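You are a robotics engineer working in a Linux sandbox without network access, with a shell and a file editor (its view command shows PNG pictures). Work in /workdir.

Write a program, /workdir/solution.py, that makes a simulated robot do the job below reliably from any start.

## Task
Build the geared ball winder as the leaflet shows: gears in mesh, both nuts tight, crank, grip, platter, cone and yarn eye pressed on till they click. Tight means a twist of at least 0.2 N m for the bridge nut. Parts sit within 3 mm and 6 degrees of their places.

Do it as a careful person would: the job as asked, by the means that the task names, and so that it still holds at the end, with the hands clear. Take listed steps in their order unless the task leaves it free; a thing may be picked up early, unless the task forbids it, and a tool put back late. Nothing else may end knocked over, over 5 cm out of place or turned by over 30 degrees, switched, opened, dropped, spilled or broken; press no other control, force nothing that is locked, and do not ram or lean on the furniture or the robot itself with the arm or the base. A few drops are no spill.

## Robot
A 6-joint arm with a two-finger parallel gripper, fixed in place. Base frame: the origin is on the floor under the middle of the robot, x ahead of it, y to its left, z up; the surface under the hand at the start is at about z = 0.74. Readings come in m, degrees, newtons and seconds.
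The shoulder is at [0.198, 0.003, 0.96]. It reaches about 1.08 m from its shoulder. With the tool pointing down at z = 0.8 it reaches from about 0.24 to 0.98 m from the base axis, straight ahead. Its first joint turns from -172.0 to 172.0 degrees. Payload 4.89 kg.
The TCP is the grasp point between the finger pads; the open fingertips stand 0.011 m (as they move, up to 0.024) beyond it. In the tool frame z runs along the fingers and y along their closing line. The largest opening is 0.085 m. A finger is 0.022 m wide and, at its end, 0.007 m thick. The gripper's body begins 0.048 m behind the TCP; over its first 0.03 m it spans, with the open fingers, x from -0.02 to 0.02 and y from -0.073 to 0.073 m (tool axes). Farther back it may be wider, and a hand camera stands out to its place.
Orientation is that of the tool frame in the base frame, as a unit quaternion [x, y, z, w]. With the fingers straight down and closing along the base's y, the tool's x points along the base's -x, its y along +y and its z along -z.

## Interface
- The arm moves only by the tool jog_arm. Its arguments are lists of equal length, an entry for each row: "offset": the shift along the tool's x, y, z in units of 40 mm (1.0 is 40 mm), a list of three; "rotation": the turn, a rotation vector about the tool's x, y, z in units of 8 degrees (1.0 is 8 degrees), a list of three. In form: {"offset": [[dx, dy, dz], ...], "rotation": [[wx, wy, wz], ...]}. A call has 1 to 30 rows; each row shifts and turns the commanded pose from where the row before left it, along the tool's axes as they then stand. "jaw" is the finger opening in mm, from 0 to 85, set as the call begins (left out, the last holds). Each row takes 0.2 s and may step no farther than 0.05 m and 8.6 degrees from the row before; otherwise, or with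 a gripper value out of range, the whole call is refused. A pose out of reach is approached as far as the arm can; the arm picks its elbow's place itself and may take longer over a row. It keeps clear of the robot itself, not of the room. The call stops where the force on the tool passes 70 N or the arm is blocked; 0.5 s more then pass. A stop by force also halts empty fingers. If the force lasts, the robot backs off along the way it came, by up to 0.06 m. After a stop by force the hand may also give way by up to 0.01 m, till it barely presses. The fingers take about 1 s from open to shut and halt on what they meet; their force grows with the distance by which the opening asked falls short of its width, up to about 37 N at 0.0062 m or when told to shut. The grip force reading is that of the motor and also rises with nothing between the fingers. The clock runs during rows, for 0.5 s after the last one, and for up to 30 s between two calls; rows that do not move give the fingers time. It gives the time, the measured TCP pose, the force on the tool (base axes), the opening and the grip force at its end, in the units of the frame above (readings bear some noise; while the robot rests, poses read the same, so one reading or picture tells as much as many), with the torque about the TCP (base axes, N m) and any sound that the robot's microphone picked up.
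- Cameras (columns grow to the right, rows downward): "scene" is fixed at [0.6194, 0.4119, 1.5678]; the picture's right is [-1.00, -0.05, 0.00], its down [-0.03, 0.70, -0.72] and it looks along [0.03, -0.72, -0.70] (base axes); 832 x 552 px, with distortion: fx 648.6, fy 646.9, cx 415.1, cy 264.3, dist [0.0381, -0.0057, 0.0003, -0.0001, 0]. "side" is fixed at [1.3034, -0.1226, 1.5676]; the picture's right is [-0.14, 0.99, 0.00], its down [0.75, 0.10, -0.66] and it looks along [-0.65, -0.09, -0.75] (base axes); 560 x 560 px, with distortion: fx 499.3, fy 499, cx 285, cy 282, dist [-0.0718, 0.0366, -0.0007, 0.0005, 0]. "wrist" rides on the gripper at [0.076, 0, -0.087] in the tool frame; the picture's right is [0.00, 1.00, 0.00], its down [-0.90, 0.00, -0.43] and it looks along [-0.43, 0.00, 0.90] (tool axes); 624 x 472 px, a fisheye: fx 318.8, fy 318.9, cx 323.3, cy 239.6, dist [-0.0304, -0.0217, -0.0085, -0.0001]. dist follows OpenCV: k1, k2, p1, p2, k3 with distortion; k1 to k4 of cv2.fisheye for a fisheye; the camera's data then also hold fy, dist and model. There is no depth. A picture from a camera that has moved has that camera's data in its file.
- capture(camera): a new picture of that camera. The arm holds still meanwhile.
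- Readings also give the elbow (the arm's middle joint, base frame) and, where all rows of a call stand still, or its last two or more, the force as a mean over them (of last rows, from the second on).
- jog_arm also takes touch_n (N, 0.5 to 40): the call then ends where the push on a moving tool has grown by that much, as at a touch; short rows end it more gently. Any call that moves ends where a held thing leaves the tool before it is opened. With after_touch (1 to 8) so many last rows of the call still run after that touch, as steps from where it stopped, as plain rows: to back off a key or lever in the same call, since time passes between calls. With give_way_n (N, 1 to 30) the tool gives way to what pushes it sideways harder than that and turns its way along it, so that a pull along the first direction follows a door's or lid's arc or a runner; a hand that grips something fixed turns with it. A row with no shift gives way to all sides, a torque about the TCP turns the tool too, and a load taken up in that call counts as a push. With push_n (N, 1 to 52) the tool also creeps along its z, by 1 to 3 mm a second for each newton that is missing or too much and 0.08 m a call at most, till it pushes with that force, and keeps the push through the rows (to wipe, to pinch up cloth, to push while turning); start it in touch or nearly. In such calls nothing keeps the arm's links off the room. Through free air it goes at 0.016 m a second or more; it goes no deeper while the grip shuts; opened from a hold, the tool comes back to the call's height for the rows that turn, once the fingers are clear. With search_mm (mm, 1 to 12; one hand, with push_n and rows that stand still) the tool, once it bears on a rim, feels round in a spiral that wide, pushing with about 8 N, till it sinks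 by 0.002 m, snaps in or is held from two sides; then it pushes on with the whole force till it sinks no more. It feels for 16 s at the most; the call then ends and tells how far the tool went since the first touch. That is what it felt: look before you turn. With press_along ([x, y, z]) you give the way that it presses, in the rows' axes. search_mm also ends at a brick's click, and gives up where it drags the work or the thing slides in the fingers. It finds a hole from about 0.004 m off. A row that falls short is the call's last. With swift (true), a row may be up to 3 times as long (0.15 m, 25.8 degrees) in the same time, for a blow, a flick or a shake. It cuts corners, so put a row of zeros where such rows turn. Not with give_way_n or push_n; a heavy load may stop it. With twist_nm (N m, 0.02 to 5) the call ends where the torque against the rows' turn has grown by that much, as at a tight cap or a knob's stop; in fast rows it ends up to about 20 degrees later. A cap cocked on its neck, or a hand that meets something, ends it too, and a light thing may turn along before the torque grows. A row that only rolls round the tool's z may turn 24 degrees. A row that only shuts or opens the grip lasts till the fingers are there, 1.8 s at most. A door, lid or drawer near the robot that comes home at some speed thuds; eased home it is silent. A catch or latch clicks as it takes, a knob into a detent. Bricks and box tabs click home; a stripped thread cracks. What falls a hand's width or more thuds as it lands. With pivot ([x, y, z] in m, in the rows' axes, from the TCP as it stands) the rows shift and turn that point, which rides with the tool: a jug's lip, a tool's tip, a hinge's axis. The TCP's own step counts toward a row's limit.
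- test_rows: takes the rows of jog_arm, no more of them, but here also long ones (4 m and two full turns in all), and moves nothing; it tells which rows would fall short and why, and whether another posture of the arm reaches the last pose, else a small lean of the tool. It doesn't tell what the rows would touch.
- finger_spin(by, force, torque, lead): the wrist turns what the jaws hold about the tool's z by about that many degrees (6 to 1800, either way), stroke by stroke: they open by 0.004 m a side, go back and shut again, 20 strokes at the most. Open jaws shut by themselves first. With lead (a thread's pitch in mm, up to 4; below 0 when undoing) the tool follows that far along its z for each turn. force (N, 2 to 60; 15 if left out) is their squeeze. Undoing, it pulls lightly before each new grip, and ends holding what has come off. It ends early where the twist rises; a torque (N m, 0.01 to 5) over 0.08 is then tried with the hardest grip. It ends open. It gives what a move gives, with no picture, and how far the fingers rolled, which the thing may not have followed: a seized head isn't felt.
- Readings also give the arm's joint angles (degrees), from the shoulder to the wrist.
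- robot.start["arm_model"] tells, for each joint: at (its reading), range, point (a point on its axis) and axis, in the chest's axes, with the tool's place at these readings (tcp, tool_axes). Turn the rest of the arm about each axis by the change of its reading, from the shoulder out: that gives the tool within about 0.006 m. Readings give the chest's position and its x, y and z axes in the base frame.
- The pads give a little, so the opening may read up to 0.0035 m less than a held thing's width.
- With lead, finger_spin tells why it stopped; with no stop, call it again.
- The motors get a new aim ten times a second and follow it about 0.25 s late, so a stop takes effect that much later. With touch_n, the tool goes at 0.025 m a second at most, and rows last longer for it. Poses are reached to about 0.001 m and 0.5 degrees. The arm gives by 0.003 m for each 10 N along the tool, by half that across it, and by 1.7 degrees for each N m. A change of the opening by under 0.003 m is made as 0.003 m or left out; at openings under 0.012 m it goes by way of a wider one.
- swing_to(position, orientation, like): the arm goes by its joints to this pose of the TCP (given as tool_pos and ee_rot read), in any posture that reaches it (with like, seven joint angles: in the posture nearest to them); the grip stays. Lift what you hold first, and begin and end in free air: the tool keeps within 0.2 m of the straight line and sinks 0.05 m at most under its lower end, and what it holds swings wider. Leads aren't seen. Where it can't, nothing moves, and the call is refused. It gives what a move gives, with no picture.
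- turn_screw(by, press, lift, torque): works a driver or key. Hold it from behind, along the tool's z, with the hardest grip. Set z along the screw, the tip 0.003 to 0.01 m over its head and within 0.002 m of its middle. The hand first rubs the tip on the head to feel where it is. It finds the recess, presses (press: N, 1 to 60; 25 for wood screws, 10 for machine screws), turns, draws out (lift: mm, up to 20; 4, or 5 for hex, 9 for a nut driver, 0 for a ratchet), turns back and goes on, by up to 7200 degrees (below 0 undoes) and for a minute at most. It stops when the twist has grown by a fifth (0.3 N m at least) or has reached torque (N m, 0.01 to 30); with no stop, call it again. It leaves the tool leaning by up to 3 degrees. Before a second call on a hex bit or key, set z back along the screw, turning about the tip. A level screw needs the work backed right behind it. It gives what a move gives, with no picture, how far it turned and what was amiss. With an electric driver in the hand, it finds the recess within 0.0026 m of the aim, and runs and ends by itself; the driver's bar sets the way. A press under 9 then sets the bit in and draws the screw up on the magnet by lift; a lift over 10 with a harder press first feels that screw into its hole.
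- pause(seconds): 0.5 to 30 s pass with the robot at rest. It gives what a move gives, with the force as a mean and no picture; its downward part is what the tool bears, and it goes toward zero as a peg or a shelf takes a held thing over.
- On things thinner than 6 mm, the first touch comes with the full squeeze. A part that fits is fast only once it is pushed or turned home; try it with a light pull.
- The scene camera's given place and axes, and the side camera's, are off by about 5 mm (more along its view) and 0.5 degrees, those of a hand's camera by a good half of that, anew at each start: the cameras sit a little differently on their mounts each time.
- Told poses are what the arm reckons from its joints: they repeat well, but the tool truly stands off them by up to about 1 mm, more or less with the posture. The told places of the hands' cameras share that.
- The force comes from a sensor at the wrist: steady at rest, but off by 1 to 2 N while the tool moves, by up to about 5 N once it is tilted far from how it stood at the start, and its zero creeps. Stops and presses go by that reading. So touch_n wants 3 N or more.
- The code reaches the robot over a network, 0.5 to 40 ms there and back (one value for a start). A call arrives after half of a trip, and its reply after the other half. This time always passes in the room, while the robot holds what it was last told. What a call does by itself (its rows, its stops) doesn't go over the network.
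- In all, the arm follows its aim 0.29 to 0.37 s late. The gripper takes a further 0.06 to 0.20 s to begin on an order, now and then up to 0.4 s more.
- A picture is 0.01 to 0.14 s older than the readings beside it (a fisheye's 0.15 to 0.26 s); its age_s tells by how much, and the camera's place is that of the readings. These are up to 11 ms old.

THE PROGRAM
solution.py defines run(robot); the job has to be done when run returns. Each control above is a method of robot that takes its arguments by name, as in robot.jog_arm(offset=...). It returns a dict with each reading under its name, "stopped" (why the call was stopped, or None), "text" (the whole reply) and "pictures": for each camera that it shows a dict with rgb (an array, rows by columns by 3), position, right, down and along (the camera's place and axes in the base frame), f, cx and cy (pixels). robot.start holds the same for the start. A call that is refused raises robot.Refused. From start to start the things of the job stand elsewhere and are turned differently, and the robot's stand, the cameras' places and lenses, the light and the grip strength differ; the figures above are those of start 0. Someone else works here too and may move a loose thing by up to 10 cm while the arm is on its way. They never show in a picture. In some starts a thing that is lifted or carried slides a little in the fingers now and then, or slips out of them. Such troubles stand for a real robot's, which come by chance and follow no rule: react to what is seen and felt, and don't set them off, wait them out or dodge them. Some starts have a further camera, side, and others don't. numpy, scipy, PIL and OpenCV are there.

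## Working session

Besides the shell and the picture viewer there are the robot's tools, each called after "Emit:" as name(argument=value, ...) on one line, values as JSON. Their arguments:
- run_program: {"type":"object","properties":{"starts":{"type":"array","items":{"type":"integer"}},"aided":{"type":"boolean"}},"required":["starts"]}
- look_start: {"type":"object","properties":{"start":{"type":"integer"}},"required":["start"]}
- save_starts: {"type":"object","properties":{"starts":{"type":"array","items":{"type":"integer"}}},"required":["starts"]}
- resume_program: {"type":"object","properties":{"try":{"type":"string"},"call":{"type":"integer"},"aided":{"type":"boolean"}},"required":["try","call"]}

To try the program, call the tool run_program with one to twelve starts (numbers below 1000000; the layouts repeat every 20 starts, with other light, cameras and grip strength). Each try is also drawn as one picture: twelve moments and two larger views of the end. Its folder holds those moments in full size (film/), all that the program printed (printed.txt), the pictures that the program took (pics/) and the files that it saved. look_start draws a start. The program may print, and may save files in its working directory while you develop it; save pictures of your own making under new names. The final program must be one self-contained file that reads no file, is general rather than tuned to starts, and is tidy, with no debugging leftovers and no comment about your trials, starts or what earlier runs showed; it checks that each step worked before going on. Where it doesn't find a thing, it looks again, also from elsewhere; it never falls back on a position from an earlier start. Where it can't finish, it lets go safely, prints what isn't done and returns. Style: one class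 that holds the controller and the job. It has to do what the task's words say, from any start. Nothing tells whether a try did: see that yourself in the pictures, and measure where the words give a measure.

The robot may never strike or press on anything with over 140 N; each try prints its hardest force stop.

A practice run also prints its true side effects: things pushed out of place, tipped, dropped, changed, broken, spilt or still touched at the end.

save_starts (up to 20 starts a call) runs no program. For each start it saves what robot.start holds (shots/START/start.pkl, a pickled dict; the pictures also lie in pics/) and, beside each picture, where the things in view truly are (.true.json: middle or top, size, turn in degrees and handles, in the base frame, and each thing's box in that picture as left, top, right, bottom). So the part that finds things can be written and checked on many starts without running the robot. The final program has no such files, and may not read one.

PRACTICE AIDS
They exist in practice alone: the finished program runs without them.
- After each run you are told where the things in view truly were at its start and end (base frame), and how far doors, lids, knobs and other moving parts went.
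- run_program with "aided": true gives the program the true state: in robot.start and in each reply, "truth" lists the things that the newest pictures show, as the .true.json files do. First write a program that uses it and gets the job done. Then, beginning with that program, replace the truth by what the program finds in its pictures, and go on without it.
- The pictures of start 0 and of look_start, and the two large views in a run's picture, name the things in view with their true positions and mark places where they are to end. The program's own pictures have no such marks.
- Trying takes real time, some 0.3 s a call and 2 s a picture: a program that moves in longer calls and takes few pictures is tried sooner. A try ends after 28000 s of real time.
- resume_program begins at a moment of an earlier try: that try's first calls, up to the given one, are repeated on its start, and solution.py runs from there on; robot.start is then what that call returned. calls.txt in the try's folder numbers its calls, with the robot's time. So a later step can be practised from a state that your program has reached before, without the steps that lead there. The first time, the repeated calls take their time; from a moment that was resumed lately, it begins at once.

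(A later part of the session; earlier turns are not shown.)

```bash
cd /workdir && cat src/c_see.py src/d_arm.py src/e_find.py
```

```text
# ---------------------------------------------------------------- finding parts

def resting_turns(body, period, reversible):
    """The ways in which a body can lie on a flat top: upright first, then toppled or overturned."""
    tilts, turns = np.arange(0, 181), [np.eye(4)]
    for roll in range(0, int(period) if period > 30 else 1, 45):
        x, _, z = carried(turn(Z, roll), body.corners - body.middle).T
        height = (np.outer(np.sin(np.radians(tilts)), x) - np.outer(np.cos(np.radians(tilts)), z)).max(axis=1)
        for tilt in tilts[60:91 if reversible else None]:
            if height[tilt] == height[tilt - 12:tilt + 13].min() and (tilt < 160 or roll == 0):
                turns.append(turn(Y, tilt) @ turn(Z, roll))
    return turns


def kit_parts():
    """The loose parts, in the leaflet's order.

    period: the turn after which the part looks the same (0 if it is round)
    seat, lead, joint: its place on the base, how far it slides down to there, and what holds it
    width, tips: what the fingers close on from above, and where their tips then are
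    headings: the ways that the tool's x may point in that grasp
    rounds: the middle, axis and width of round stretches, by which it is taken when that grasp cannot be had
    flats: the same for pairs of faces, with the axis through both
    """
    bodies = kit_solids()

    def part(name, period, seat, lead, joint, width, tips, headings=range(0, 360, 15), rounds=None, flats=()):
        body = bodies[name]
        foot = body.corners[body.corners[:, 2] < 0.1]
        return Record(name=name, body=body, tint=TINTS[name], period=period, seat=seat, lead=lead, joint=joint,
                      width=width, tips=np.array(tips, float), headings=headings, flats=flats,
                      rounds=[(np.add(tips[0], 5 * Z), Z, width)] if rounds is None else rounds,
                      rests=resting_turns(body, period, name in ("middle gear", "spacer", "bridge")),
                      tipping=heading((body.middle[2], foot[:, 1].max())), toppled=name in ("cone", "grip", "eye"),
                      pose=None, doubtful=False, fast=joint == "loose", placed=False)

    def rim(radius, thickness):
        return [(point, Z, thickness) for point in lathe((radius, thickness / 2), sides=8)]

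    crank_seat = shift(*LARGE_PIN, WASHER + 26) @ turn(Z, 180)
    return [
        part("large gear", 12, shift(*LARGE_PIN, WASHER), 30, "loose", 26, [(0, 0, 14)], flats=rim(36, 12)),
        part("small gear", 30, shift(*SMALL_PIN, WASHER), 30, "loose", 22, [(0, 0, 14)], flats=[(18 * Z, Z, 36)]),
        part("middle gear", 22.5, shift(*MIDDLE_PIN, WASHER) @ turn(Z, 11.25), 21, "loose", 52, [(0, 0, 2.5)],
             np.arange(11.25, 360, 22.5), flats=rim(15, 12)),
        *(part("spacer", 0, shift(*stud), 39, "loose", 18, [(0, 0, 4)], flats=[(7 * Z, Z, 15)]) for stud in STUDS),
        part("bridge", 180, shift(*MIDDLE_PIN, 14.6), 24, "loose", 54, [(0, y, 1.2) for y in (-29, 29, -45, 45)],
             (90, 270), [], [((0, y, 4), X, 54) for y in (-45, 0, 45)]
             + [(point, Z, 8) for point in block((-17, 17), (-55, 0, 55), (4,))]),
        *(part("nut", 30, shift(*stud, 22.6), 17, "thread", 27, [(0, 0, 5)], range(0, 360, 30), flats=[(8 * Z, Z, 16)])
          for stud in STUDS),
        part("platter", 0, shift(*SMALL_PIN, WASHER + 26), 10, "press", 26, [(0, 0, 7)], flats=rim(30, 5)),
        part("crank", 360, crank_seat, 10, "press", 30, [(0, 0, 3)], (0, 180, 20, 160, 200, 340),
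             flats=[((36, 0, 6), Y, 17), ((23, 0, 5), X, 76), (8 * Z, Z, 16), ((32, 0, 5), Z, 10)]),
        part("cone", 360, shift(*SMALL_PIN, WASHER + 31), 16, "press", 37, [(9.6, 0, 60)], (0, 180),
             [(carried(CONE_LEAN, 22 * Z), CONE_LEAN[:3, 2], 40), (13 * Z, Z, 46)]),
        part("grip", 0, crank_seat @ shift(*CRANK_PIN, 10), 16, "press", 26, [(0, 0, 17)],
             rounds=[(24 * Z, Z, 26)], flats=[(19 * Z, Z, 38)]),
        part("pillar", 0, shift(*PILLAR_HOLE, -16), 16, "loose", 12, [(0, 0, 45)],
             rounds=[(height * Z, Z, 12) for height in (50, 65)]),
        part("eye", 180, shift(*PILLAR_HOLE, 59), 10, "press", 18, [(0, 0, 3)], (35, 145, 215, 325),
             [(10 * Z, Z, 18)], [(17 * Z, Z, 34)]),
    ]


def tint_picture(view, mat):
    """Gives the view its tints against the mat's colour, which it returns; the given one serves if it shows none."""
    logs = np.log(cv2.GaussianBlur(view.rgb, (0, 0), 0.8) + 6)
    red, green, blue = np.moveaxis(logs, 2, 0)
    on_mat = (green > red + 0.1) & (red > blue - 0.05) & (green > 3.3)
    if on_mat.mean() > 0.03:
        mat = np.median(logs[on_mat], axis=0)
    red, green, blue = np.moveaxis(logs - np.float32(mat), 2, 0)
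    view.tints = np.dstack([red - green, blue - green, (red + green + blue) / 3])
    return mat


def likeness(tints, tint):
    """How well picture tints agree with a part's, from 0 to 1."""
    deep, pale, spread, brightness = tint
    way, off = np.float32(pale) - np.float32(deep), tints[..., :2] - np.float32(deep)
    off = off - way * np.clip(off @ way / (way @ way), 0, 1)[..., None]
    return np.exp(-0.5 * (np.sum(off * off, axis=-1) / spread ** 2 + ((tints[..., 2] - brightness) / 0.45) ** 2))


def face_mask(view, corners):
    """The pixels that a flat face with these corners covers."""
    rim = np.vstack([np.linspace(a, b, 30) for a, b in zip(corners, np.roll(corners, 1, axis=0))])
    return cv2.fillPoly(np.zeros(view.rgb.shape[:2], np.uint8), [np.int32(project(view, rim))], 1) > 0


def blank_out(view, base, leaflet):
    """Gives the bare base and the leaflet's face the mat's tint in the view, so that white parts stand out."""
    top, foot = (face_mask(view, carried(base, [(-121, -73, z), (121, -73, z), (121, 73, z), (-121, 73, z)]))
                 for z in (0, MAT))
    view.tints[(top | foot) & (likeness(view.tints, TINTS["base"]) > 0.12) | face_mask(view, leaflet)] = 0


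def patch_around(view, point, radius, cells=48):
    """A square patch of the picture that holds a ball about the point."""
    half = 1.15 * radius * view.focal[0] / max(length(point - view.pose[:3, 3]), 1.5 * radius)
    corner, scale = project(view, point) - half, 2 * half / (cells - 1)
    return Record(corner=corner, scale=scale, cells=cells,
                  pixels=corner + scale * np.dstack(np.mgrid[:cells, :cells][::-1]))


def silhouette(view, body, pose, patch):
    mask = np.zeros((patch.cells, patch.cells), np.uint8)
    cells = np.int32((project(view, carried(pose, body.corners)) - patch.corner) / patch.scale * 8)
    for piece in np.split(cells, np.cumsum([len(piece) for piece in body.pieces[:-1]])):
        cv2.fillConvexPoly(mask, cv2.convexHull(piece), 1, cv2.LINE_8, 3)
    return mask


def contrast_weights(mask):
    """Weights that take the mean just outside a silhouette from the mean inside it."""
    ring = cv2.dilate(mask, np.ones((5, 5), np.uint8)) - mask
    return np.float32(mask / max(1, mask.sum()) - ring / max(1, ring.sum()))


def tint_contrast(views, part, pose):
    """How much better the views show the part's tint inside its silhouette than about it."""
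    total = 0.0
    for view in views:
        patch = patch_around(view, carried(pose, part.body.middle), part.body.radius + 3)
        weights = contrast_weights(silhouette(view, part.body, pose, patch))
        total += np.sum(weights * likeness(sample(view.tints, patch.pixels), part.tint))
    return total


def along_sight(views, view, part, pose):
    """The pose moved along the view's line of sight to where all the views show the part's tint best."""
    sight = view.pose[:3, 3] - carried(pose, part.body.middle)
    return max((shift(*sight * rise / sight[2]) @ pose for rise in range(-20, 85, 4)),
               key=lambda moved: tint_contrast(views, part, moved))


def tint_fit(views, part, pose):
    """Shifts and tips the pose in ever finer steps till its silhouettes best cover the part's tint."""
    best, ways = tint_contrast(views, part, pose), np.diag([4, 4, 4, 14, 14, 14])
    for size in 1.0, 0.5, 0.25:
        for _ in range(6):
            middle = shift(*carried(pose, part.body.middle))
            tries = [nudged(middle, size * step) @ inverse(middle) @ pose for step in (*ways, *-ways)]
            score, better = max(((tint_contrast(views, part, other), other) for other in tries), key=first_of)
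            if score <= best:
                break
            best, pose = score, better
    return pose


def agreement(views, part, pose):
    """How well the pictures bear out the part at this pose, from 0 to 1: by its contour, by its tint within that,
    and by the want of its tint about it."""
    within, about, kernel = [], [], np.ones((5, 5), np.uint8)
    for view in views:
        patch = patch_around(view, carried(pose, part.body.middle), 1.15 * part.body.radius)
        shown = in_picture(view, patch.pixels) & (silhouette(view, *view.covers[0], patch) == 0)
        mask, tinted = silhouette(view, part.body, pose, patch), likeness(sample(view.tints, patch.pixels), part.tint)
        within += list(tinted[shown & (mask > 0)])
        about += list(tinted[shown & (cv2.dilate(mask, kernel, iterations=2) > cv2.dilate(mask, kernel))])
    if min(len(within), len(about)) < 25:
        return 0.0
    return edge_support(views, part.body, pose) * min(1.0, np.mean(within) / 0.5) * min(1.0, 1.25 - np.mean(about))


def open_sight(view, points, radius=0.0):
    """How well the wrist camera sees these points: 0 outside its picture or down where the fingers show."""
    local = carried(inverse(view.pose), points)
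    pixels, distance = to_pixels(view, local), np.linalg.norm(local, axis=-1)
    clear = (pixels[..., 1] - view.centre[1]) / view.focal[1] + 0.7 * radius / distance < 0.2
    return (in_picture(view, pixels, 15) & clear) * (local[..., 2] / distance * 250 / distance) ** 2


def tint_peaks(views, part, grid, count):
    """The points of a level grid about which the views show a patch of the part's tint and size."""
    spacing = length(grid[0, 1] - grid[0, 0])
    total, weight = 0, 0.05
    for view in views:
        sight = open_sight(view, grid)
        total = total + sight * likeness(sample(view.tints, project(view, grid)), part.tint)
        weight = weight + sight
    spread = np.sort(np.ptp(part.body.corners, axis=0))[1] / spacing / 3.5
    tinted = np.float32(total / weight)
    score = cv2.GaussianBlur(tinted, (0, 0), spread) - 0.8 * cv2.GaussianBlur(tinted, (0, 0), 2.5 * spread)
    peaks = np.argwhere((score == cv2.dilate(score, np.ones((2 * int(2 * spread) + 1,) * 2))) & (score > 0.06))
    return [grid[tuple(peak)] for peak in sorted(peaks, key=lambda peak: -score[tuple(peak)])[:count]]


def tint_matches(view, part, rests, seed, floor, count):
    """Resting poses near the seed whose silhouettes best match the part's tint there, the best upright among them."""
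    body, found = part.body, []
    patch, wide = patch_around(view, seed, body.radius + 6), patch_around(view, seed, (body.radius + 6) * 79 / 47, 80)
    tinted = likeness(sample(view.tints, wide.pixels), part.tint)
    slopes = np.column_stack([project(view, seed + axis) - project(view, seed) for axis in (X, Y)])
    for rest in rests:
        period = max(part.period, 1) if abs(rest[2, 2]) > 0.999 else 360
        for angle in np.arange(0, period, np.clip(400 / body.radius, 3, 15)):
            pose = turn(Z, angle) @ rest
            pose[:3, 3] = *(seed - carried(pose, body.middle))[:2], floor - lowest(body, pose)
            weights = contrast_weights(silhouette(view, body, pose, patch))
            _, best, _, place = cv2.minMaxLoc(cv2.matchTemplate(tinted, weights, cv2.TM_CCORR))
            found.append((best, shift(*np.linalg.solve(slopes, np.subtract(place, 16) * patch.scale)) @ pose))
    found.sort(key=first_of, reverse=True)
    chosen = []
    for score, pose in found[:1] + [match for match in found if match[1][2, 2] > 0.999][:1] + found:
        if score > 0.1 and len(chosen) < count and all(turned_from(part, pose, other) > 40 for other in chosen):
            chosen.append(pose)
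    return chosen


def turned_from(part, pose, other):
    """The angle between two poses of a part, as far as its shape shows it."""
    step = inverse(other) @ pose
    twist = heading([step[0, 0] + step[1, 1], step[1, 0] - step[0, 1]])
    return max(angle_between(step[:3, 2], Z), abs(wrapped(twist, part.period)) if part.period else 0)

# ---------------------------------------------------------------- the controller and the job

class WinderBuilder:
    """Drives the arm and builds the winder step by step as the leaflet shows."""

    def __init__(self, robot):
        self.robot = robot
        self.arm = robot.start["arm_model"]
        self.chest = frame(np.multiply(robot.start["chest position"], 1000), robot.start["chest axes"][2],
                           robot.start["chest axes"][0])
        self.tare = np.zeros(3)                         # what the force reads in free air
        self.clicks = 0                                 # how many the microphone has picked up
        self.read(robot.start)
        self.aim, self.aim_readings = self.tool, 1      # the commanded pose, and how many readings bear it out
        self.camera = inverse(self.tool) @ make_view(robot.start["pictures"]["wrist"]).pose
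        self.mount = np.eye(4)                          # how the wrist camera sits off that told place on the hand
        self.base = None                                # the winder's base as it stands now
        self.board = None                               # the base as it first stood, for all that lies about it
        self.base_body, self.room = base_solid(), surroundings()
        self.leaflet = leaflet_corners(0)[:4]           # the corners of its face, in the board's frame
        self.parts = kit_parts()
        self.named = {part.name: part for part in self.parts}
        self.held, self.grasp = None, None              # a grasp is the tool's pose in the part's frame and a width
        self.close_ups = []                             # the newest close views of a loose part
        self.in_vain = []                               # tool poses at which taking a part has just failed
        self.mat_colour = np.log([60, 75, 55])

    # ------------------------------------------------------------ readings and rows

    def read(self, reply):
        self.reply = reply
        self.tool = shift(*np.multiply(reply["tool_pos"], 1000))
        self.tool[:3, :3] = Rotation.from_quat(reply["ee_rot"]).as_matrix()
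        self.force = np.array(reply.get("mean force", reply["contact_force"]), float) - self.tare
        self.gap = 1000 * reply["finger_gap"]
        self.joints = np.array(reply["joint angles"], float)
        self.clicks += "snap" in str(reply.get("heard"))

    def call(self, control, **arguments):
        try:
            self.read(control(**arguments))
        except self.robot.Refused as refusal:
            raise RuntimeError(f"a move was refused ({refusal})") from refusal
< truncated lines 263-479 >
...""Notes a new pose of the base, and of all that is built on it."""
        for part in self.parts:
            if part.placed:
                part.pose = pose @ inverse(self.base) @ part.pose
        self.base = pose

    def find_base(self):
        views = [make_view(picture) for name, picture in self.robot.start["pictures"].items() if name != "wrist"]
        for attempt in range(4):
            score, self.base = self.base_candidates(views)
            if self.base[:3, 1] @ self.base[:3, 3] < 0:
                self.base = self.base @ turn(Z, 180)
            self.board = self.base
            view = self.sight_base() if score > 0.25 else None
            if view:
                self.board = self.base
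                return view
            self.move(shift(z=max(0, 1120 - self.aim[2, 3])) @ self.aim)
            self.move(turn(Z, (-1) ** attempt * 20 * (attempt + 1)) @ self.aim)
            views = [make_view(self.robot.capture(camera="scene")["pictures"]["scene"]), self.look()]
        raise RuntimeError("the winder's base was not found")

    def feel_base(self):
        """The height of the base's top, by a light touch of the fingertips."""
        above = frame(carried(self.base, (-85, -40, tip_reach(20) + 12)), -Z, -self.base[:3, 1])
        self.set_jaw(20)
        self.travel(above)
        touched = self.move(shift(z=-26) @ above, 1.5, touch_n=4)
        height = self.tool[2, 3] - tip_reach(self.gap)
        self.move(above, jaw=85)
        if not touched:
            raise RuntimeError("the base's top was not felt where it is seen")
        return height

    def fit_mount(self, views, height=None):
        """Fits the wrist camera's true seat and the base's pose to the views, keeping to the height if it is known."""
        total, start = np.r_[difference(np.eye(4), self.mount), np.zeros(6)], self.base.copy()
        if height is not None:
            total[8], start[2, 3] = start[2, 3] - height, height
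        for reach in (10, 8, 6, 4, 3) if height is None else (4, 3, 2, 2):
            rows = []
            for view in views:
                view.pose = nudged(view.told, total[:6])
                match = match_edges(view, self.base_body, nudged(start, total[6:]), reach, 600)
                if match:
                    def seen(step):
                        return inverse(nudged(view.told, (total + step)[:6])) @ nudged(start, (total + step)[6:])
                    rows.append((*edge_rows(view, match, seen, 12), match.weight))
            spread = [3, 3, 4, 0.4, 0.4, 0.4, 9, 9, 9 if height is None else 0.005, 0.002, 0.002, 3]
            total += robust_step(rows, reach / 4, -total, spread)
        self.mount, self.base = nudged(np.eye(4), total[:6]), nudged(start, total[6:])

    def find_leaflet(self):
        """Narrows the room that is left for the leaflet to where a picture shows its face."""
        centre = carried(self.board, (0, 215, 70))
        front = wrapped(heading(-self.board[:3, 1]) - heading(-centre))
        views = [self.view_from(self.viewpoint(centre, 360, front, 45))]
        if views[0] is None:
            return
        face = solid([np.vstack([self.leaflet, self.leaflet + (0, 1, 0)])], spacing=4)
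        guesses = [self.board @ shift(x, y) for x in range(-45, 46, 15) for y in range(-24, 25, 12)]
        poses = [fit_pose(views, face, guess, (9, 9, 0, 0, 0, 1.5), reaches=(8, 5, 3, 2)) for guess in guesses]
        support, pose = max(((edge_support(views, face, pose), pose) for pose in poses), key=first_of)
        if support > SEEN:
            corners = carried(inverse(self.board) @ pose, leaflet_corners(5))
            self.leaflet, self.room["leaflet"] = corners[:4], solid([corners], spacing=20)

    def calibrate(self):
        """Finds the base, and from several views of it how the wrist camera truly sits."""
        views = [self.find_base()]
        for side, slant in (-80, 30), (0, 50), (80, 30), (130, 15), (0, 0):
            goal = self.viewpoint(self.base[:3, 3], 210, side, slant)
            if self.reachable(goal):
                self.travel(goal)
                views.append(self.look())
        self.fit_mount(views)
        self.fit_mount(views, self.feel_base())
        self.board = self.base
        self.find_leaflet()

    # ------------------------------------------------------------ finding the parts

    def on_board(self, point):
        x, y, _ = carried(inverse(self.board), point)
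        return abs(x) < 440 and -220 < y < 130

    def floor(self, point):
        """The height of the base, the pillar's stand, the mat or the table, whichever lies under the point."""
        if np.all(np.abs(carried(inverse(self.board), point) - PILLAR_STAND)[:2] < 8):
            return self.board[2, 3] + PILLAR_STAND[2]
        if np.all(np.abs(carried(inverse(self.base), point)[:2]) < (120, 72)):
            return self.base[2, 3]
        return self.board[2, 3] + (MAT if self.on_board(point) else TABLE)

    def refit(self, views, part, guess, reaches=(6, 4, 3, 2, 2)):
        """Fits a loose part to the views, and takes it as standing level, and on the floor, if it nearly does."""
        pose = fit_pose(views, part.body, guess, (4, 4, 3, 5, 5, 8), reaches=reaches)
        if angle_between(pose[:3, 2], Z) < 4:
            upright = frame(pose[:3, 3], Z, pose[:3, 0])
            upright[:3, 3] += carried(pose, part.body.middle) - carried(upright, part.body.middle)
            pose = fit_pose(views, part.body, upright, (2, 2, 1, 0, 0, 4), reaches=(3, 2))
        lift = lowest(part.body, pose) - self.floor(carried(pose, part.body.middle))
        if abs(lift) < 1.5:
            pose = fit_pose(views, part.body, shift(z=-lift) @ pose, (1, 1, 0, 0, 0, 2), reaches=(3, 2))
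        return pose

    def has_room(self, part, pose):
        """Whether a loose part can lie at this pose: on its own pin, or else clear of its twin and of all fixed."""
        if length((pose - self.seat_of(part))[:2, 3]) < 3 and pose[2, 2] > 0.95:
            return True
        things = [(other.body, other.pose) for other in self.others(part) if other.placed or other.name == part.name]
        things += [(self.base_body, self.base), (self.room["board"], self.board), (self.room["table"], self.board)]
        return all(distance_between(part.body, pose, *thing, 0.0) > -4.5 for thing in things)

    def best_fit(self, views, part, guesses):
        """The agreement and pose of the best of the fits from these guesses that keeps about their height."""
        best = 0.0, guesses[0]
        for guess in guesses:
            pose = self.refit(views, part, guess)
            rise = (carried(pose, part.body.middle) - carried(guess, part.body.middle))[2]
            if -10 < rise < 16 and self.has_room(part, pose):
                unlikely = part.tipping > 60 and pose[2, 2] < 0.4
                best = max(best, (agreement(views, part, pose) * (0.85 if unlikely else 1), pose), key=first_of)
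        return best

    def aloft(self, views, part, seed, rests):
        """Guesses at how a part lies that may have fallen on the winder, at any height and tipped in any way."""
        guesses = []
        for view in views:
            for flat in tint_matches(view, part, rests, seed, self.floor(seed), 1):
                raised = along_sight(views, view, part, flat)
                guesses += tint_matches(view, part, rests, carried(raised, part.body.middle),
                                        lowest(part.body, raised), 3)
        return guesses + [tint_fit(views, part, guess) for guess in guesses]

    def rocked_fit(self, views, part, best):
        """Betters a middling (agreement, pose) by guesses tipped from it, as a part lies on an edge or another part."""
        for tips in (12, 26), (7,), (4,):
            score, pose = best
            if not 0.3 < score < 0.75:
                break
            middle = shift(*carried(pose, part.body.middle))
            axes = [level(heading(pose[:3, 2] + 0.1 * pose[:3, 0]) + angle) for angle in (0, 90, 180, 270)]
            guesses = [middle @ turn(axis, tip) @ inverse(middle) @ pose for axis in axes for tip in tips]
            best = max(best, self.best_fit(views, part, guesses), key=first_of)
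            if best[0] < SEEN - 0.1:
                break
        return best

    def spot_at(self, part, views, seed, rests):
        """A list of the part's best (agreement, pose) about the seed, lying in one of these ways; it may be empty."""
        ranked = sorted(views, key=lambda view: -open_sight(view, seed, part.body.radius) - open_sight(view, seed) / 2)
        near = [view for view in ranked[:3] if view is ranked[0] or open_sight(view, seed) > 0.3]
        guesses = [guess for view in near[:2]
                   for guess in tint_matches(view, part, rests, seed, self.floor(seed), 1 + min(3, len(rests)))]
        if not guesses:
            return []
        best = self.best_fit(near, part, guesses)
        at_winder = np.all(np.abs(carried(inverse(self.base), seed)[:2]) < np.add((130, 82), part.body.radius))
        if best[0] < 0.75 and at_winder and part.toppled and len(near) > 1:
            best = self.best_fit(near, part, [best[1]] + self.aloft(near[:2], part, seed, rests))
        return [self.rocked_fit(near, part, best)]

    def spot(self, part, views, centre, span):
        """Searches the views for the part within a span of the centre. Returns (agreement, pose)s, the best first."""
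        steps = [np.arange(-extent, extent + 1, 3.0) for extent in span]
        grid = np.dstack([*np.meshgrid(*steps), np.zeros((len(steps[1]), len(steps[0])))])
        grid = carried(self.board, grid + (*carried(inverse(self.board), centre)[:2], MAT + 12))
        known = [other for other in self.others(part) if other.name == part.name or not other.doubtful]
        taken = [(other.body, other.pose) for other in known] + [(self.room["leaflet"], self.board)]
        seeds = [seed for seed in tint_peaks(views, part, grid, 20)
                 if all(piece_distances(body, carried(inverse(pose), [seed])).min() > 1 for body, pose in taken)]
        found = []
        for rests in [part.rests] if part.toppled else [part.rests[:1], part.rests[1:]]:
            for seed in seeds[:7]:
                found += self.spot_at(part, views, seed, rests)
                if found and found[-1][0] > 0.75:
                    break
            if any(score > SEEN for score, _ in found):
                break
        return sorted(found, key=first_of, reverse=True)

    def view_from(self, goal):
        """A picture from this tool pose, or None if the hand cannot be brought there."""
        route = self.clearance(self.movers(goal)) >= 15 and self.reachable(goal) and self.clear_route(goal)
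        if not route:
            return None
        self.follow(route, jaw=85)
        return self.look()

    def views_of(self, targets, distance, slant=15.0):
        """A picture of each target that the camera can be brought to, from the board's front if possible."""
        views = []
        for target in targets:
            front = wrapped(heading(-self.board[:3, 1]) - heading(-target))
            ways = (front, slant), (0, slant), (0, 40), (-90, slant), (90, slant)
            views += itertools.islice(filter(None, (self.view_from(self.viewpoint(target, distance, *way))
                                                    for way in ways)), 1)
        return views

    def overview(self, wide=False):
        """Pictures of the board and the table about it; if wide, others that reach farther."""
        places = [(-130, -130), (-330, -130), (-340, 50), (-130, 40), (110, -130), (150, 40), (330, 50), (370, 215),
                  (500, 170), (500, 20), (490, -130), (320, -130)]
        if wide:
            places = [(x, y) for row, y in enumerate((-260, -80, 100, 250)) for x in range(-480, 641, 160)[::(-1) ** row]
                      if y < 130 or abs(x) > 300]
        return self.views_of(carried(self.board, [(x, y, MAT) for x, y in places]), 250, 25 if wide else 15)

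    def survey(self):
        """Notes where all the parts lie. The pillar is first looked for in its stand, when its turn comes."""
        pillar = self.named["pillar"]
        pillar.pose, pillar.doubtful = self.board @ shift(*PILLAR_STAND), True
        views = self.overview()
        for part in sorted(self.parts, key=lambda part: -part.body.radius):
            if part is not pillar:
                found = self.spot(part, views, self.board[:3, 3], (640, 330))
                if found and found[0][0] > SEEN - 0.15:
                    part.pose, part.doubtful = found[0][1], found[0][0] < SEEN

    def close_views(self, point, radius):
        """Two close pictures of a place, from different sides."""
        views, sides = [], []
        for distance, slant, side in itertools.product((175, 225), (25, 40, 10), (-45, 45, 0, -90, 90, -135, 135)):
            if len(views) < 2 and all(abs(wrapped(side - other)) > 60 for other in sides):
                view = self.view_from(self.viewpoint(point, distance + radius / 2, side, slant))
                if view:
                    views.append(view)
                    sides.append(side)
        return views

    def confirm(self, part, guess):
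        """Renews the pose of a loose part from close views, also if it has been moved. Tells whether they show it."""
        part.pose, middle = guess, carried(guess, part.body.middle)
        views = [self.among_placed(view) for view in self.close_views(middle, part.body.radius)]
        if not views:
            return False
        score, pose = self.best_fit(views, part, [guess])
        if score < 0.7 or part.toppled:
            score, pose = max([(score, pose)] + self.spot(part, views, middle, (130, 130)),
                              key=lambda fit: fit[0] - 0.1 * (length(carried(fit[1], part.body.middle) - middle) > 20))
        if score > SEEN:
            part.pose, self.close_ups = pose, views
        return score > SEEN

    def locate(self, part):
        """Makes sure where a loose part lies: close to where it last was, then about there, then all over the table."""
        searches = [(self.overview, self.board[:3, 3], (640, 330)),
                    (lambda: self.overview(wide=True), self.board[:3, 3], (760, 400))]
        if part.pose is not None:
            if self.confirm(part, part.pose):
                return
            last = carried(part.pose, part.body.middle)
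            around_it = [last + 70 * level(angle) for angle in (0, 120, 240)]
            searches.insert(0, (lambda: self.views_of(around_it, 240), last, (200, 200)))
        for pictures, centre, span in searches:
            for score, pose in self.spot(part, pictures(), centre, span)[:3]:
                if score > SEEN / 2 and self.confirm(part, pose):
                    return
        part.pose = None
        raise LookupError(f"the {part.name} was not found")
```

```bash
cd /workdir && sed -n 40,265p src/d_arm.py
```

```text
    def call(self, control, **arguments):
        try:
            self.read(control(**arguments))
        except self.robot.Refused as refusal:
            raise RuntimeError(f"a move was refused ({refusal})") from refusal

    def lose_aim(self):
        """Reckons the commanded pose anew from the measured one and the give of the arm."""
        load = self.tool[:3, :3].T @ self.force * (length(self.force) > 2.5)
        self.aim, self.aim_readings = self.tool @ shift(*-load * (0.15, 0.15, 0.32)), 0

    def rows_to(self, poses):
        steps = np.array([difference(a, b) for a, b in zip([self.aim] + poses, poses)]).round(5)
        return {"offset": (steps[:, :3] / 40).tolist(), "rotation": (steps[:, 3:] / 8).tolist()}

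    def jog(self, poses, **options):
        """Runs one row for each pose. Returns why the arm stopped early, or None."""
        for first in range(0, len(poses), 30):
            chunk = poses[first:first + 30]
            self.call(self.robot.jog_arm, **self.rows_to(chunk), **options)
            if any(reading.startswith("out of reach") for reading in self.reply):
                self.lose_aim()
                raise RuntimeError("the arm does not reach there")
            if self.reply["stopped"] or "push_n" in options:
                self.lose_aim()
                return self.reply["stopped"]
            self.aim = chunk[-1]
        return None

    @staticmethod
    def line(start, goal, step=40.0, swing=7.5):
        way = difference(start, goal)
        count = int(max(1, np.ceil(length(way[:3]) / step), np.ceil(length(way[3:]) / swing)))
        return [nudged(start, way * k / count) for k in range(1, count + 1)]

    def move(self, goal, step=40.0, **options):
        return self.jog(self.line(self.aim, goal, step), **options)

    def wait(self, rows=2, **options):
        return self.jog([self.aim] * rows, **options)

    def set_jaw(self, gap):
        self.wait(3 + int(abs(gap - self.gap) / 15), jaw=float(np.clip(gap, 0, 85)))

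    def settle(self):
        """Lets the arm come to rest in free air, and renews the force's zero and the reckoned commanded pose."""
        self.wait(1)
        self.tare, self.force = self.tare + self.force, np.zeros(3)
        self.aim_readings += 1
        error = difference(self.aim, self.tool)
        gain = 1.0 if length(error[:3]) > 2.5 else np.maximum(1 / self.aim_readings, (0.4, 0.4, 0.6, 0.4, 0.4, 0.4))
        self.aim = nudged(self.aim, gain * error)

    def look(self):
        """A picture of the wrist camera, taken at rest."""
        self.settle()
        view = make_view(self.robot.capture(camera="wrist")["pictures"]["wrist"])
        view.told = self.tool @ self.camera
        view.pose = view.told @ self.mount
        view.covers = [(hand_solid(round(self.gap), False), self.tool)]
        self.mat_colour = tint_picture(view, self.mat_colour)
        blank_out(view, self.base, carried(self.board, self.leaflet))
        return view

    # ------------------------------------------------------------ kinematics and travel

    def linkage(self, joints):
        """The joints' points and axes and the tool's pose at these joint angles."""
        pose, points, axes = self.chest, [], []
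        for point, axis, angle in zip(np.multiply(self.arm["point"], 1000), self.arm["axis"], joints - self.arm["at"]):
            points.append(carried(pose, point))
            axes.append(pose[:3, :3] @ axis)
            pose = pose @ shift(*point) @ turn(axis, angle) @ shift(*-point)
        tool = frame(np.multiply(self.arm["tcp"], 1000), self.arm["tool_axes"][2], self.arm["tool_axes"][0])
        return np.array(points), np.array(axes), pose @ tool

    def posture(self, goal, margin=6.0):
        """Joint angles that reach the pose in the arm's starting posture, or None."""
        joints = np.array(self.arm["at"], float)
        joints[0] += wrapped(heading(goal[:3, 3]) - heading(self.arm["tcp"]))
        for _ in range(30):
            points, axes, tool = self.linkage(joints)
            facing = inverse(tool) @ goal
            joints[-1] += heading([facing[0, 0] + facing[1, 1], facing[1, 0] - facing[0, 1]])
            tool = self.linkage(joints)[2]
            error = difference(tool, goal)
            if length(error) < 0.1:
                joints[-1] = wrapped(joints[-1])
                low, high = np.array(self.arm["range"]).T
                fits = (low == high) | ((joints > low + margin) & (joints < high - margin))
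                return joints if fits.all() else None
            slopes = np.vstack([np.cross(axes, tool[:3, 3] - points).T * np.pi / 180, axes.T])
            step = np.linalg.lstsq(slopes, (error.reshape(2, 3) @ tool[:3, :3].T).ravel(), rcond=1e-3)[0]
            joints += step * min(1.0, 20 / np.abs(step).max())
        return None

    def others(self, part):
        """The other parts whose poses are known."""
        return [other for other in self.parts if other is not part and other.pose is not None]

    def clearance(self, movers, without=None, far=15.0):
        """The least distance from the movers, given as (body, pose), to all else that is known."""
        things = [(self.base_body, self.base)] + [(body, self.board) for body in self.room.values()]
        things += [(part.body, part.pose) for part in self.others(self.held) if part is not without]
        for thing, mover in itertools.product(things, movers):
            far = distance_between(*mover, *thing, far)
        return far

    def passable(self, route):
        """Whether the robot's own check lets the arm follow a route."""
        return "would fall short" not in self.robot.test_rows(**self.rows_to(route[::-len(route) // 12][::-1]))

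    def reachable(self, goal):
        """Whether the arm reaches the pose with its wrist and forearm clear of the room and of itself."""
        joints = self.posture(goal)
        if joints is None:
            return False
        points = carried(inverse(self.board), self.linkage(joints)[0][3:])
        links = np.vstack([np.linspace(a, b, 6) for a, b in zip(points, points[1:])][:2])
        if any(piece_distances(body, links).min() < 68 for body in self.room.values()):
            return False
        if angle_between(goal[:3, 2], -Z) < 20:
            return True
        route = self.route(goal, goal[2, 3] + 60)
        return route is not None and self.passable(route)

    def held_pose(self, tool=None):
        return (self.tool if tool is None else tool) @ inverse(self.grasp.tool)

    def movers(self, tool):
        return [(hand_solid(round(self.gap)), tool)] + ([(self.held.body, self.held_pose(tool))] if self.held else [])

    def route(self, goal, height):
        """Up to the height, across with the wrist turning as its joints allow, and down to the goal."""
        start, end = (shift(z=max(0, height - pose[2, 3])) @ pose for pose in (self.aim, goal))
        first, last = self.posture(start, -20), self.posture(end, 0)
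        if first is None or last is None:
            return None
        first[-1] = self.joints[-1] + wrapped(first[-1] - self.joints[-1])
        count = int(max(length(end[:3, 3] - start[:3, 3]) / 20, np.abs(last - first)[-3:].sum() / 7)) + 1
        across = [self.linkage(joints)[2] for joints in np.linspace(first, last, count + 1)[1:-1]]
        for pose, place in zip(across, np.linspace(start[:3, 3], end[:3, 3], count + 1)[1:]):
            pose[:3, 3] = place
        return self.line(self.aim, start, 20) + across + [end] + self.line(end, goal, 20)

    def clear_route(self, goal):
        """The lowest route to the pose that keeps clear of everything known, or None."""
        needed = min(self.clearance(self.movers(pose), far=13.0) for pose in (self.aim, goal)) - 1
        height = min(self.aim[2, 3], goal[2, 3])
        if length((goal - self.aim)[:2, 3]) > 40:
            hang = max(pose[2, 3] - lowest(*mover) for pose in (self.aim, goal) for mover in self.movers(pose))
            height = max(height, self.base[2, 3] + 32 + hang)
        routes = (self.route(goal, height + rise) for rise in (0, 15, 30, 50, 75, 100, 130, 170, 220))
        tight = []
        for route in filter(None, routes):
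            room = min(self.clearance(self.movers(pose), far=13.0) for pose in route)
            if room >= needed and self.passable(route):
                return route
            if min(needed, 1.0) <= room < needed:
                tight.append((room, route))
        return next((route for _, route in sorted(tight, key=first_of, reverse=True) if self.passable(route)), None)

    def travel(self, goal, **options):
        """Goes to the pose by a clear route."""
        self.follow(self.clear_route(goal), **options)

    def follow(self, route, **options):
        if route is None:
            raise RuntimeError("no clear way leads there")
        rows = [self.aim]
        for pose, following in zip(route, route[1:] + [None]):
            step = None if following is None else difference(rows[-1], following)
            if step is None or length(step[:3]) > 42 or length(step[3:]) > 8:
                rows += self.line(rows[-1], pose, 45, 8.4)
        stopped = self.jog(rows[1:], **options)
        if stopped:
            raise RuntimeError(f"the arm was stopped on its way ({stopped})")

    def viewpoint(self, target, distance, side=0.0, slant=25.5):
        """The tool pose from which the camera sees the target, from the robot's side turned by side degrees."""
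        toward = level(heading(-target) + side)
        tool = frame((0, 0, 0), -Z, toward) @ turn(Y, 25.5 - slant)
        return shift(*target - carried(tool @ CAMERA, (25, 0, distance))) @ tool

    # ------------------------------------------------------------ finding the base

    def base_candidates(self, views):
        """Places and headings at which a plate of the base's size interrupts the green mat."""
        grid = np.dstack([*np.meshgrid(np.arange(-200, 1200, 4.0), np.arange(-1100, 1100, 4.0)), np.full((550, 350), 762)])
        green, seen = 0, 0.01
        for view in views:
            pixels = project(view, grid)
            red, level_green, blue = np.moveaxis(sample(cv2.blur(view.rgb, (3, 3)), pixels), 2, 0)
            inside = in_picture(view, pixels)
            green = green + inside * np.clip((level_green - np.maximum(red, blue)) / (level_green + 10) / 0.12, 0, 1)
            seen = seen + inside
        green = np.float32(green / seen)
        found = []
        for angle in range(0, 180, 3):
            x, y = np.abs(np.moveaxis(np.dstack(np.mgrid[-180:181:4, -180:181:4][::-1]) @ turn(Z, angle)[:2, :2], 2, 0))
            plate = (x < 120) & (y < 72)
            rim = (x < 146) & (y < 98) & ~plate
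            score = cv2.filter2D(green, -1, np.float32(rim / rim.sum() - 2 * plate / plate.sum()))
            best = np.unravel_index(score.argmax(), score.shape)
            found.append((score[best], shift(*grid[best][:2], 768) @ turn(Z, angle)))
        return max(found, key=first_of)

    def sight_base(self):
        """Fits the base to a view from high over where it is thought to be. Returns the view, if it shows the base."""
        self.travel(self.viewpoint(self.base[:3, 3], 300, slant=10))
        view = self.look()
        centre = self.base_candidates([view])[1]
        poses = [fit_pose([view], self.base_body, centre @ turn(Z, angle), (6, 6, 5, 0, 0, 3),
                          reaches=(12, 8, 6, 4, 3, 2)) for angle in (0, 180)]
        support, pose = max(((edge_support([view], self.base_body, pose), pose) for pose in poses), key=first_of)
        if support < SEEN:
            return None
        self.move_base(pose)
        return view

    def move_base(self, pose):
        """Notes a new pose of the base, and of all that is built on it."""
        for part in self.parts:
            if part.placed:
                part.pose = pose @ inverse(self.base) @ part.pose
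        self.base = pose
```

```bash
cd /workdir && cat src/f_grasp.py src/g_place.py
```

```text
    # ------------------------------------------------------------ taking parts

    def room_for_hand(self, part, pose, grasp):
        """The widest opening, with some to spare, at which the hand fits about the part at this pose, or 0."""
        tool = pose @ grasp.tool
        for spare in 16, 11, 7:
            opening = min(85, grasp.width + spare)
            hands = (hand_solid(opening), shift(z=3) @ tool), (hand_solid(grasp.width), shift(z=2) @ tool)
            if self.clearance(hands, part, 4.0) > 3:
                return opening if self.reachable(tool) and self.reachable(tool @ shift(z=-45)) else 0
        return 0

    def opening_for(self, part, grasp):
        """The opening with which to try this grasp on the part where it lies; 0 if one like it has just failed."""
        steps = [difference(part.pose @ grasp.tool, tool) for tool in self.in_vain]
        if any(length(step[:3]) < 8 and length(step[3:]) < 14 for step in steps):
            return 0
        return self.room_for_hand(part, part.pose, grasp)

    @staticmethod
    def handy(tool):
        """How far the wrist stands from the middle of its range at this pose."""
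        return abs(wrapped(heading(tool[:3, 0]) - heading(-tool[:3, 3])))

    def handiest_seat(self, part, grasp):
        """Of the turns of the part's seat that come to the same, the handiest with room for the hand, or None."""
        seat = self.seat_of(part)
        turns = [seat @ turn(Z, angle) for angle in np.arange(0, 360, part.period or 15)]
        turns.sort(key=lambda pose: self.handy(pose @ grasp.tool))
        return next((pose for pose in turns if self.room_for_hand(part, pose, grasp)), None)

    def top_grasp(self, part):
        """A grasp of the upright part with room where it stands and at its seat, and its opening; or None."""
        for lean, tips in itertools.product((0,) if part.joint == "thread" else (0, 15, -15, 30, -30), part.tips):
            tips = tips + 11 * np.sin(np.radians(abs(lean))) * Z * (part.name != "bridge")
            grasps = [Record(tool=frame(tips, -Z, level(angle)) @ turn(Y, lean) @ shift(z=-tip_reach(part.width)),
                             width=part.width) for angle in part.headings]
            options = []
            for grasp in sorted(grasps, key=lambda grasp: self.handy(part.pose @ grasp.tool)):
                opening = self.opening_for(part, grasp)
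                if opening and self.handiest_seat(part, grasp) is not None:
                    options.append((grasp, opening))
                    if opening > part.width + 12:
                        break
            if options:
                return max(options, key=itemgetter(1))
        return None

    def close_on(self, part, grasp, opening):
        """Checks that the part is still there, and closes the fingers on it."""
        back = shift(z=-38)
        part.doubtful = True
        self.in_vain.append(part.pose @ grasp.tool)
        self.travel(part.pose @ grasp.tool @ back, jaw=opening)
        view = self.among_placed(self.look(), part)
        lean = 1.5 * (angle_between(part.pose[:3, 2], Z) > 1)
        pose = fit_pose([view], part.body, part.pose, (2, 2, 0.3, lean, lean, 4), reaches=(8, 6, 4, 3, 2, 2))
        if edge_support([view], part.body, pose) < SEEN - 0.1 or length(difference(part.pose, pose)[:3]) > 8:
            raise RuntimeError(f"the {part.name} is not where it was")
        part.pose = pose
        goal = pose @ grasp.tool
        self.move(goal @ back)
        if self.move(goal, 4, touch_n=7) and length(difference(self.tool, goal)[:3]) > 2.5:
            self.move(goal @ back)
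            raise RuntimeError(f"the fingers met something on their way to the {part.name}")
        self.wait(7, jaw=0)
        if not grasp.width - 5 < self.gap < grasp.width + 4:
            self.set_jaw(opening)
            self.move(goal @ back)
            raise RuntimeError(f"the {part.name} was not caught well")
        in_hand = inverse(self.tool) @ pose
        in_hand[1, 3] = inverse(grasp.tool)[1, 3]
        self.held, self.grasp = part, Record(tool=inverse(in_hand), width=grasp.width)

    def take(self, part, grasp, opening):
        """Picks the part up and lifts it clear."""
        self.close_on(part, grasp, opening)
        start = self.aim
        lifts = [shift(z=height) @ start for height in (20, 30, 45, 60)]
        lift = next((up for up in lifts if self.clearance(self.movers(up)[1:], far=6.0) > 5), lifts[-1])
        if self.move(lift, 5, touch_n=8) and self.holding():
            self.move(start, 5, touch_n=8)
            self.let_go()
            raise RuntimeError(f"the {part.name} does not come away")
        self.in_vain.clear()
        self.check_hand(self.look())

    def holding(self):
        return self.held is not None and self.gap > self.grasp.width - 6

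    def check_grip(self):
        if not self.holding():
            raise RuntimeError(f"the {self.held.name} slipped out of the fingers")

    def check_hand(self, view):
        """Renews how the held part sits in the fingers, and raises if it has left them."""
        self.check_grip()
        body, pads = self.held.body, self.tool @ shift(z=tip_reach(self.gap) - 8)
        pose = fit_pose([view], body, self.held_pose(), (1, 0.3, 0.3, 0.5, 1, 2), pads)
        self.grasp.tool = inverse(pose) @ self.tool
        view.covers.append((body, pose))

    def let_go(self):
        part = self.held
        part.pose, self.held = self.held_pose(), None
        self.set_jaw(self.room_for_hand(part, part.pose, self.grasp) or self.grasp.width + 7)
        self.move(self.aim @ shift(z=-40), 10)

    # ------------------------------------------------------------ putting parts on the winder

    def guides(self, part):
        """The fitted parts on whose exact pose the part's seat depends."""
        names = {"small gear": ["large gear"], "middle gear": ["large gear", "small gear"], "grip": ["crank"],
                 "eye": ["pillar"]}
        return [self.named[name] for name in names.get(part.name, [])]

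    def seat_of(self, part):
        """Where the part is to end, as the base and the parts on it stand now."""
        seat, guides = self.base @ part.seat, self.guides(part)
        if part.name.endswith("gear") and guides:
            teeth = [wrapped(heading((inverse(self.base @ gear.seat) @ gear.pose)[:3, 0]) / gear.period, 1.0)
                     for gear in guides]
            ahead = teeth[0] + np.mean(wrapped(np.subtract(teeth, teeth[0]), 1.0))
            return seat @ turn(Z, ahead * part.period * (1 if part.name == "small gear" else -1))
        for guide in guides:
            standing = frame(guide.pose[:3, 3], guide.pose[:3, 2], (guide.pose if guide.period else seat)[:3, 0])
            seat[:2, 3] = (standing @ inverse(guide.seat) @ part.seat)[:2, 3]
        return seat

    def among_placed(self, view, but=None):
        """The view, with the pillar's stand and all that is on the winder noted as things that can hide others."""
        covers = [(part.body, part.pose) for part in self.parts if part.placed and part is not but]
        return Record(**{**vars(view), "covers": view.covers + covers + [(self.room["stand"], self.board)]})

    def align(self, view):
        """Fits the base anew to this view; if it is not there, looks for it from above and raises."""
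        view = self.among_placed(view)
        base = fit_pose([view], self.base_body, self.base, (1, 1, 0.1, 0, 0, 0.2), reaches=(5, 3, 2, 2))
        if edge_support([view], self.base_body, base) < SEEN - 0.15:
            self.sight_base()
            raise RuntimeError("the winder's base was not where it had been")
        self.move_base(base)

    def refit_placed(self, views, part):
        """Renews the pose of a part on the winder, which may have turned about its pin or tipped in its hole."""
        views, fits = [self.among_placed(view, part) for view in views], []
        spread = (0.2, 0.2, 0.1, 0, 0, 3) if part.period else (0.2, 0.2, 0.1, 0.4, 0.4, 0)
        for angle in np.arange(0, part.period or 1, 240 / part.body.radius):
            guess = part.pose @ turn(Z, angle)
            pose = fit_pose(views, part.body, guess, spread, guess)
            fits.append((edge_support(views, part.body, pose) + 0.1 * (not fits), pose))
            if fits[0][0] > 0.8:
                break
        support, pose = max(fits, key=first_of)
        part.pose = pose if support > SEEN else part.pose

    def hover(self):
        """Brings the held part over its seat, and lines it up by a picture that shows both. Returns the seat."""
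        part = self.held
        for attempt in range(4):
            seat = self.handiest_seat(part, self.grasp)
            if seat is None:
                raise RuntimeError(f"there is no room for the hand at the place of the {part.name}")
            goal = shift(z=part.lead + 5) @ seat @ self.grasp.tool
            error = difference(self.tool, goal)
            if attempt and length(error[:3]) < 2 and length(error[3:]) < 3:
                self.move(goal)
                return seat
            self.travel(goal)
            view = self.look()
            self.check_hand(view)
            self.align(view)
            for guide in self.guides(part):
                self.refit_placed([view], guide)
        raise RuntimeError(f"the {part.name} could not be lined up with its place")

    def over(self, seat):
        """How high the held part stands over the seat."""
        return self.held_pose()[2, 3] - seat[2, 3]

    def push(self, force, rows=7, **options):
        """Presses straight down with this force."""
        self.wait(rows, push_n=force, press_along=(-self.aim[2, :3]).tolist(), **options)

    def lower(self, seat):
        """Lowers the held part till it touches. Tells whether it went as far as it goes without force."""
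        self.move(shift(z=-self.over(seat) - 2) @ self.aim, 2.5, touch_n=6)
        self.check_grip()
        return self.over(seat) < SLACK[self.held.joint] + 2

    def insert(self, seat):
        """Slides the held part down to its seat, feeling for the hole at a rim and for the gaps between teeth."""
        part = self.held
        for twist in 3, -6, 9, -12, 16:
            if self.lower(seat):
                return
            if part.name == "middle gear" and 8 < self.over(seat) < 15:
                pose = self.held_pose()
                raised = shift(z=2) @ self.tool
                self.jog([raised, pose @ turn(Z, twist) @ inverse(pose) @ raised])
            elif abs(twist) < 9:
                self.push(9, search_mm=3)
                self.move(self.tool)
        if self.over(seat) > part.lead - 5:
            raise RuntimeError(f"the {part.name} did not go onto its place")

    def press_till_click(self, part, forces):
        """Presses down harder and harder till the part clicks, or till the tool has sunk more than the part can."""
        clicks, top = self.clicks, self.tool[2, 3]
        for force in forces:
            self.push(force)
            if self.clicks > clicks or top - self.tool[2, 3] > 4.5:
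                break
        self.move(self.tool)
        part.fast = self.clicks > clicks

    def press_from_above(self, part):
        """Presses a part home that sits on its place, with the tips of the shut fingers."""
        top = carried(part.pose, (0, 0, part.body.corners[:, 2].max()))
        poses = [frame(top + (tip_reach(0) + 8) * Z, -Z, level(angle)) for angle in range(0, 360, 30)]
        poses = [pose for pose in poses if self.reachable(pose)
                 and self.clearance([(hand_solid(0), shift(z=-14) @ pose)], part) > 3]
        if not poses:
            raise RuntimeError(f"there is no room to press on the {part.name}")
        above = min(poses, key=self.handy)
        self.travel(shift(z=25) @ above)
        self.set_jaw(0)
        self.move(above)
        if self.move(shift(z=-18) @ above, 2, touch_n=5):
            self.press_till_click(part, (15, 25, 34, 42))
        self.move(shift(z=25) @ above)
        self.set_jaw(part.width + 16)

    def screw_down(self, seat):
        """Spins the held nut down its stud till it is tight."""
        nut = self.held
        self.push(5, 4)
        while not nut.fast and self.over(seat) > -2:
            turns = np.clip(self.over(seat) + 2.5, 1, 5)
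            self.call(self.robot.finger_spin, by=round(360 * turns), force=20, torque=0.35, lead=1.0)
            self.lose_aim()
            nut.fast = "torque asked" in str(self.reply["stopped"])
            if self.reply["stopped"]:
                break

    def on_seat(self, part, slack):
        """Whether the part is noted as sitting on its seat, at most the slack over it."""
        seat = self.seat_of(part)
        step = difference(seat, part.pose)
        any_heading = part.joint == "thread" or part.joint == "press" and part.fast
        turned = angle_between(part.pose[:3, 2], Z) if any_heading else turned_from(part, part.pose, seat)
        return length(step[:2]) < 2.5 and step[2] < slack and turned < 5

    def check_seat(self, part):
        """Renews from a picture how a part sits that has been let go at its place."""
        view = self.look()
        self.align(view)
        view = self.among_placed(view)
        seat = self.seat_of(part)
        resting = frame(seat[:3, 3], Z, part.pose[:3, 0])
        guesses = [shift(z=height) @ resting for height in np.arange(0, part.lead + 2, 4)]
        poses = [fit_pose([view], part.body, guess, (0.3, 0.3, 2, 0.7, 0.7, 5), guess) for guess in guesses]
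        supports = [edge_support([view], part.body, pose) for pose in poses]
        best = 0 if supports[0] > max(supports) - 0.1 else np.argmax(supports)
        part.pose, part.doubtful = poses[best], supports[best] < SEEN - 0.1
```

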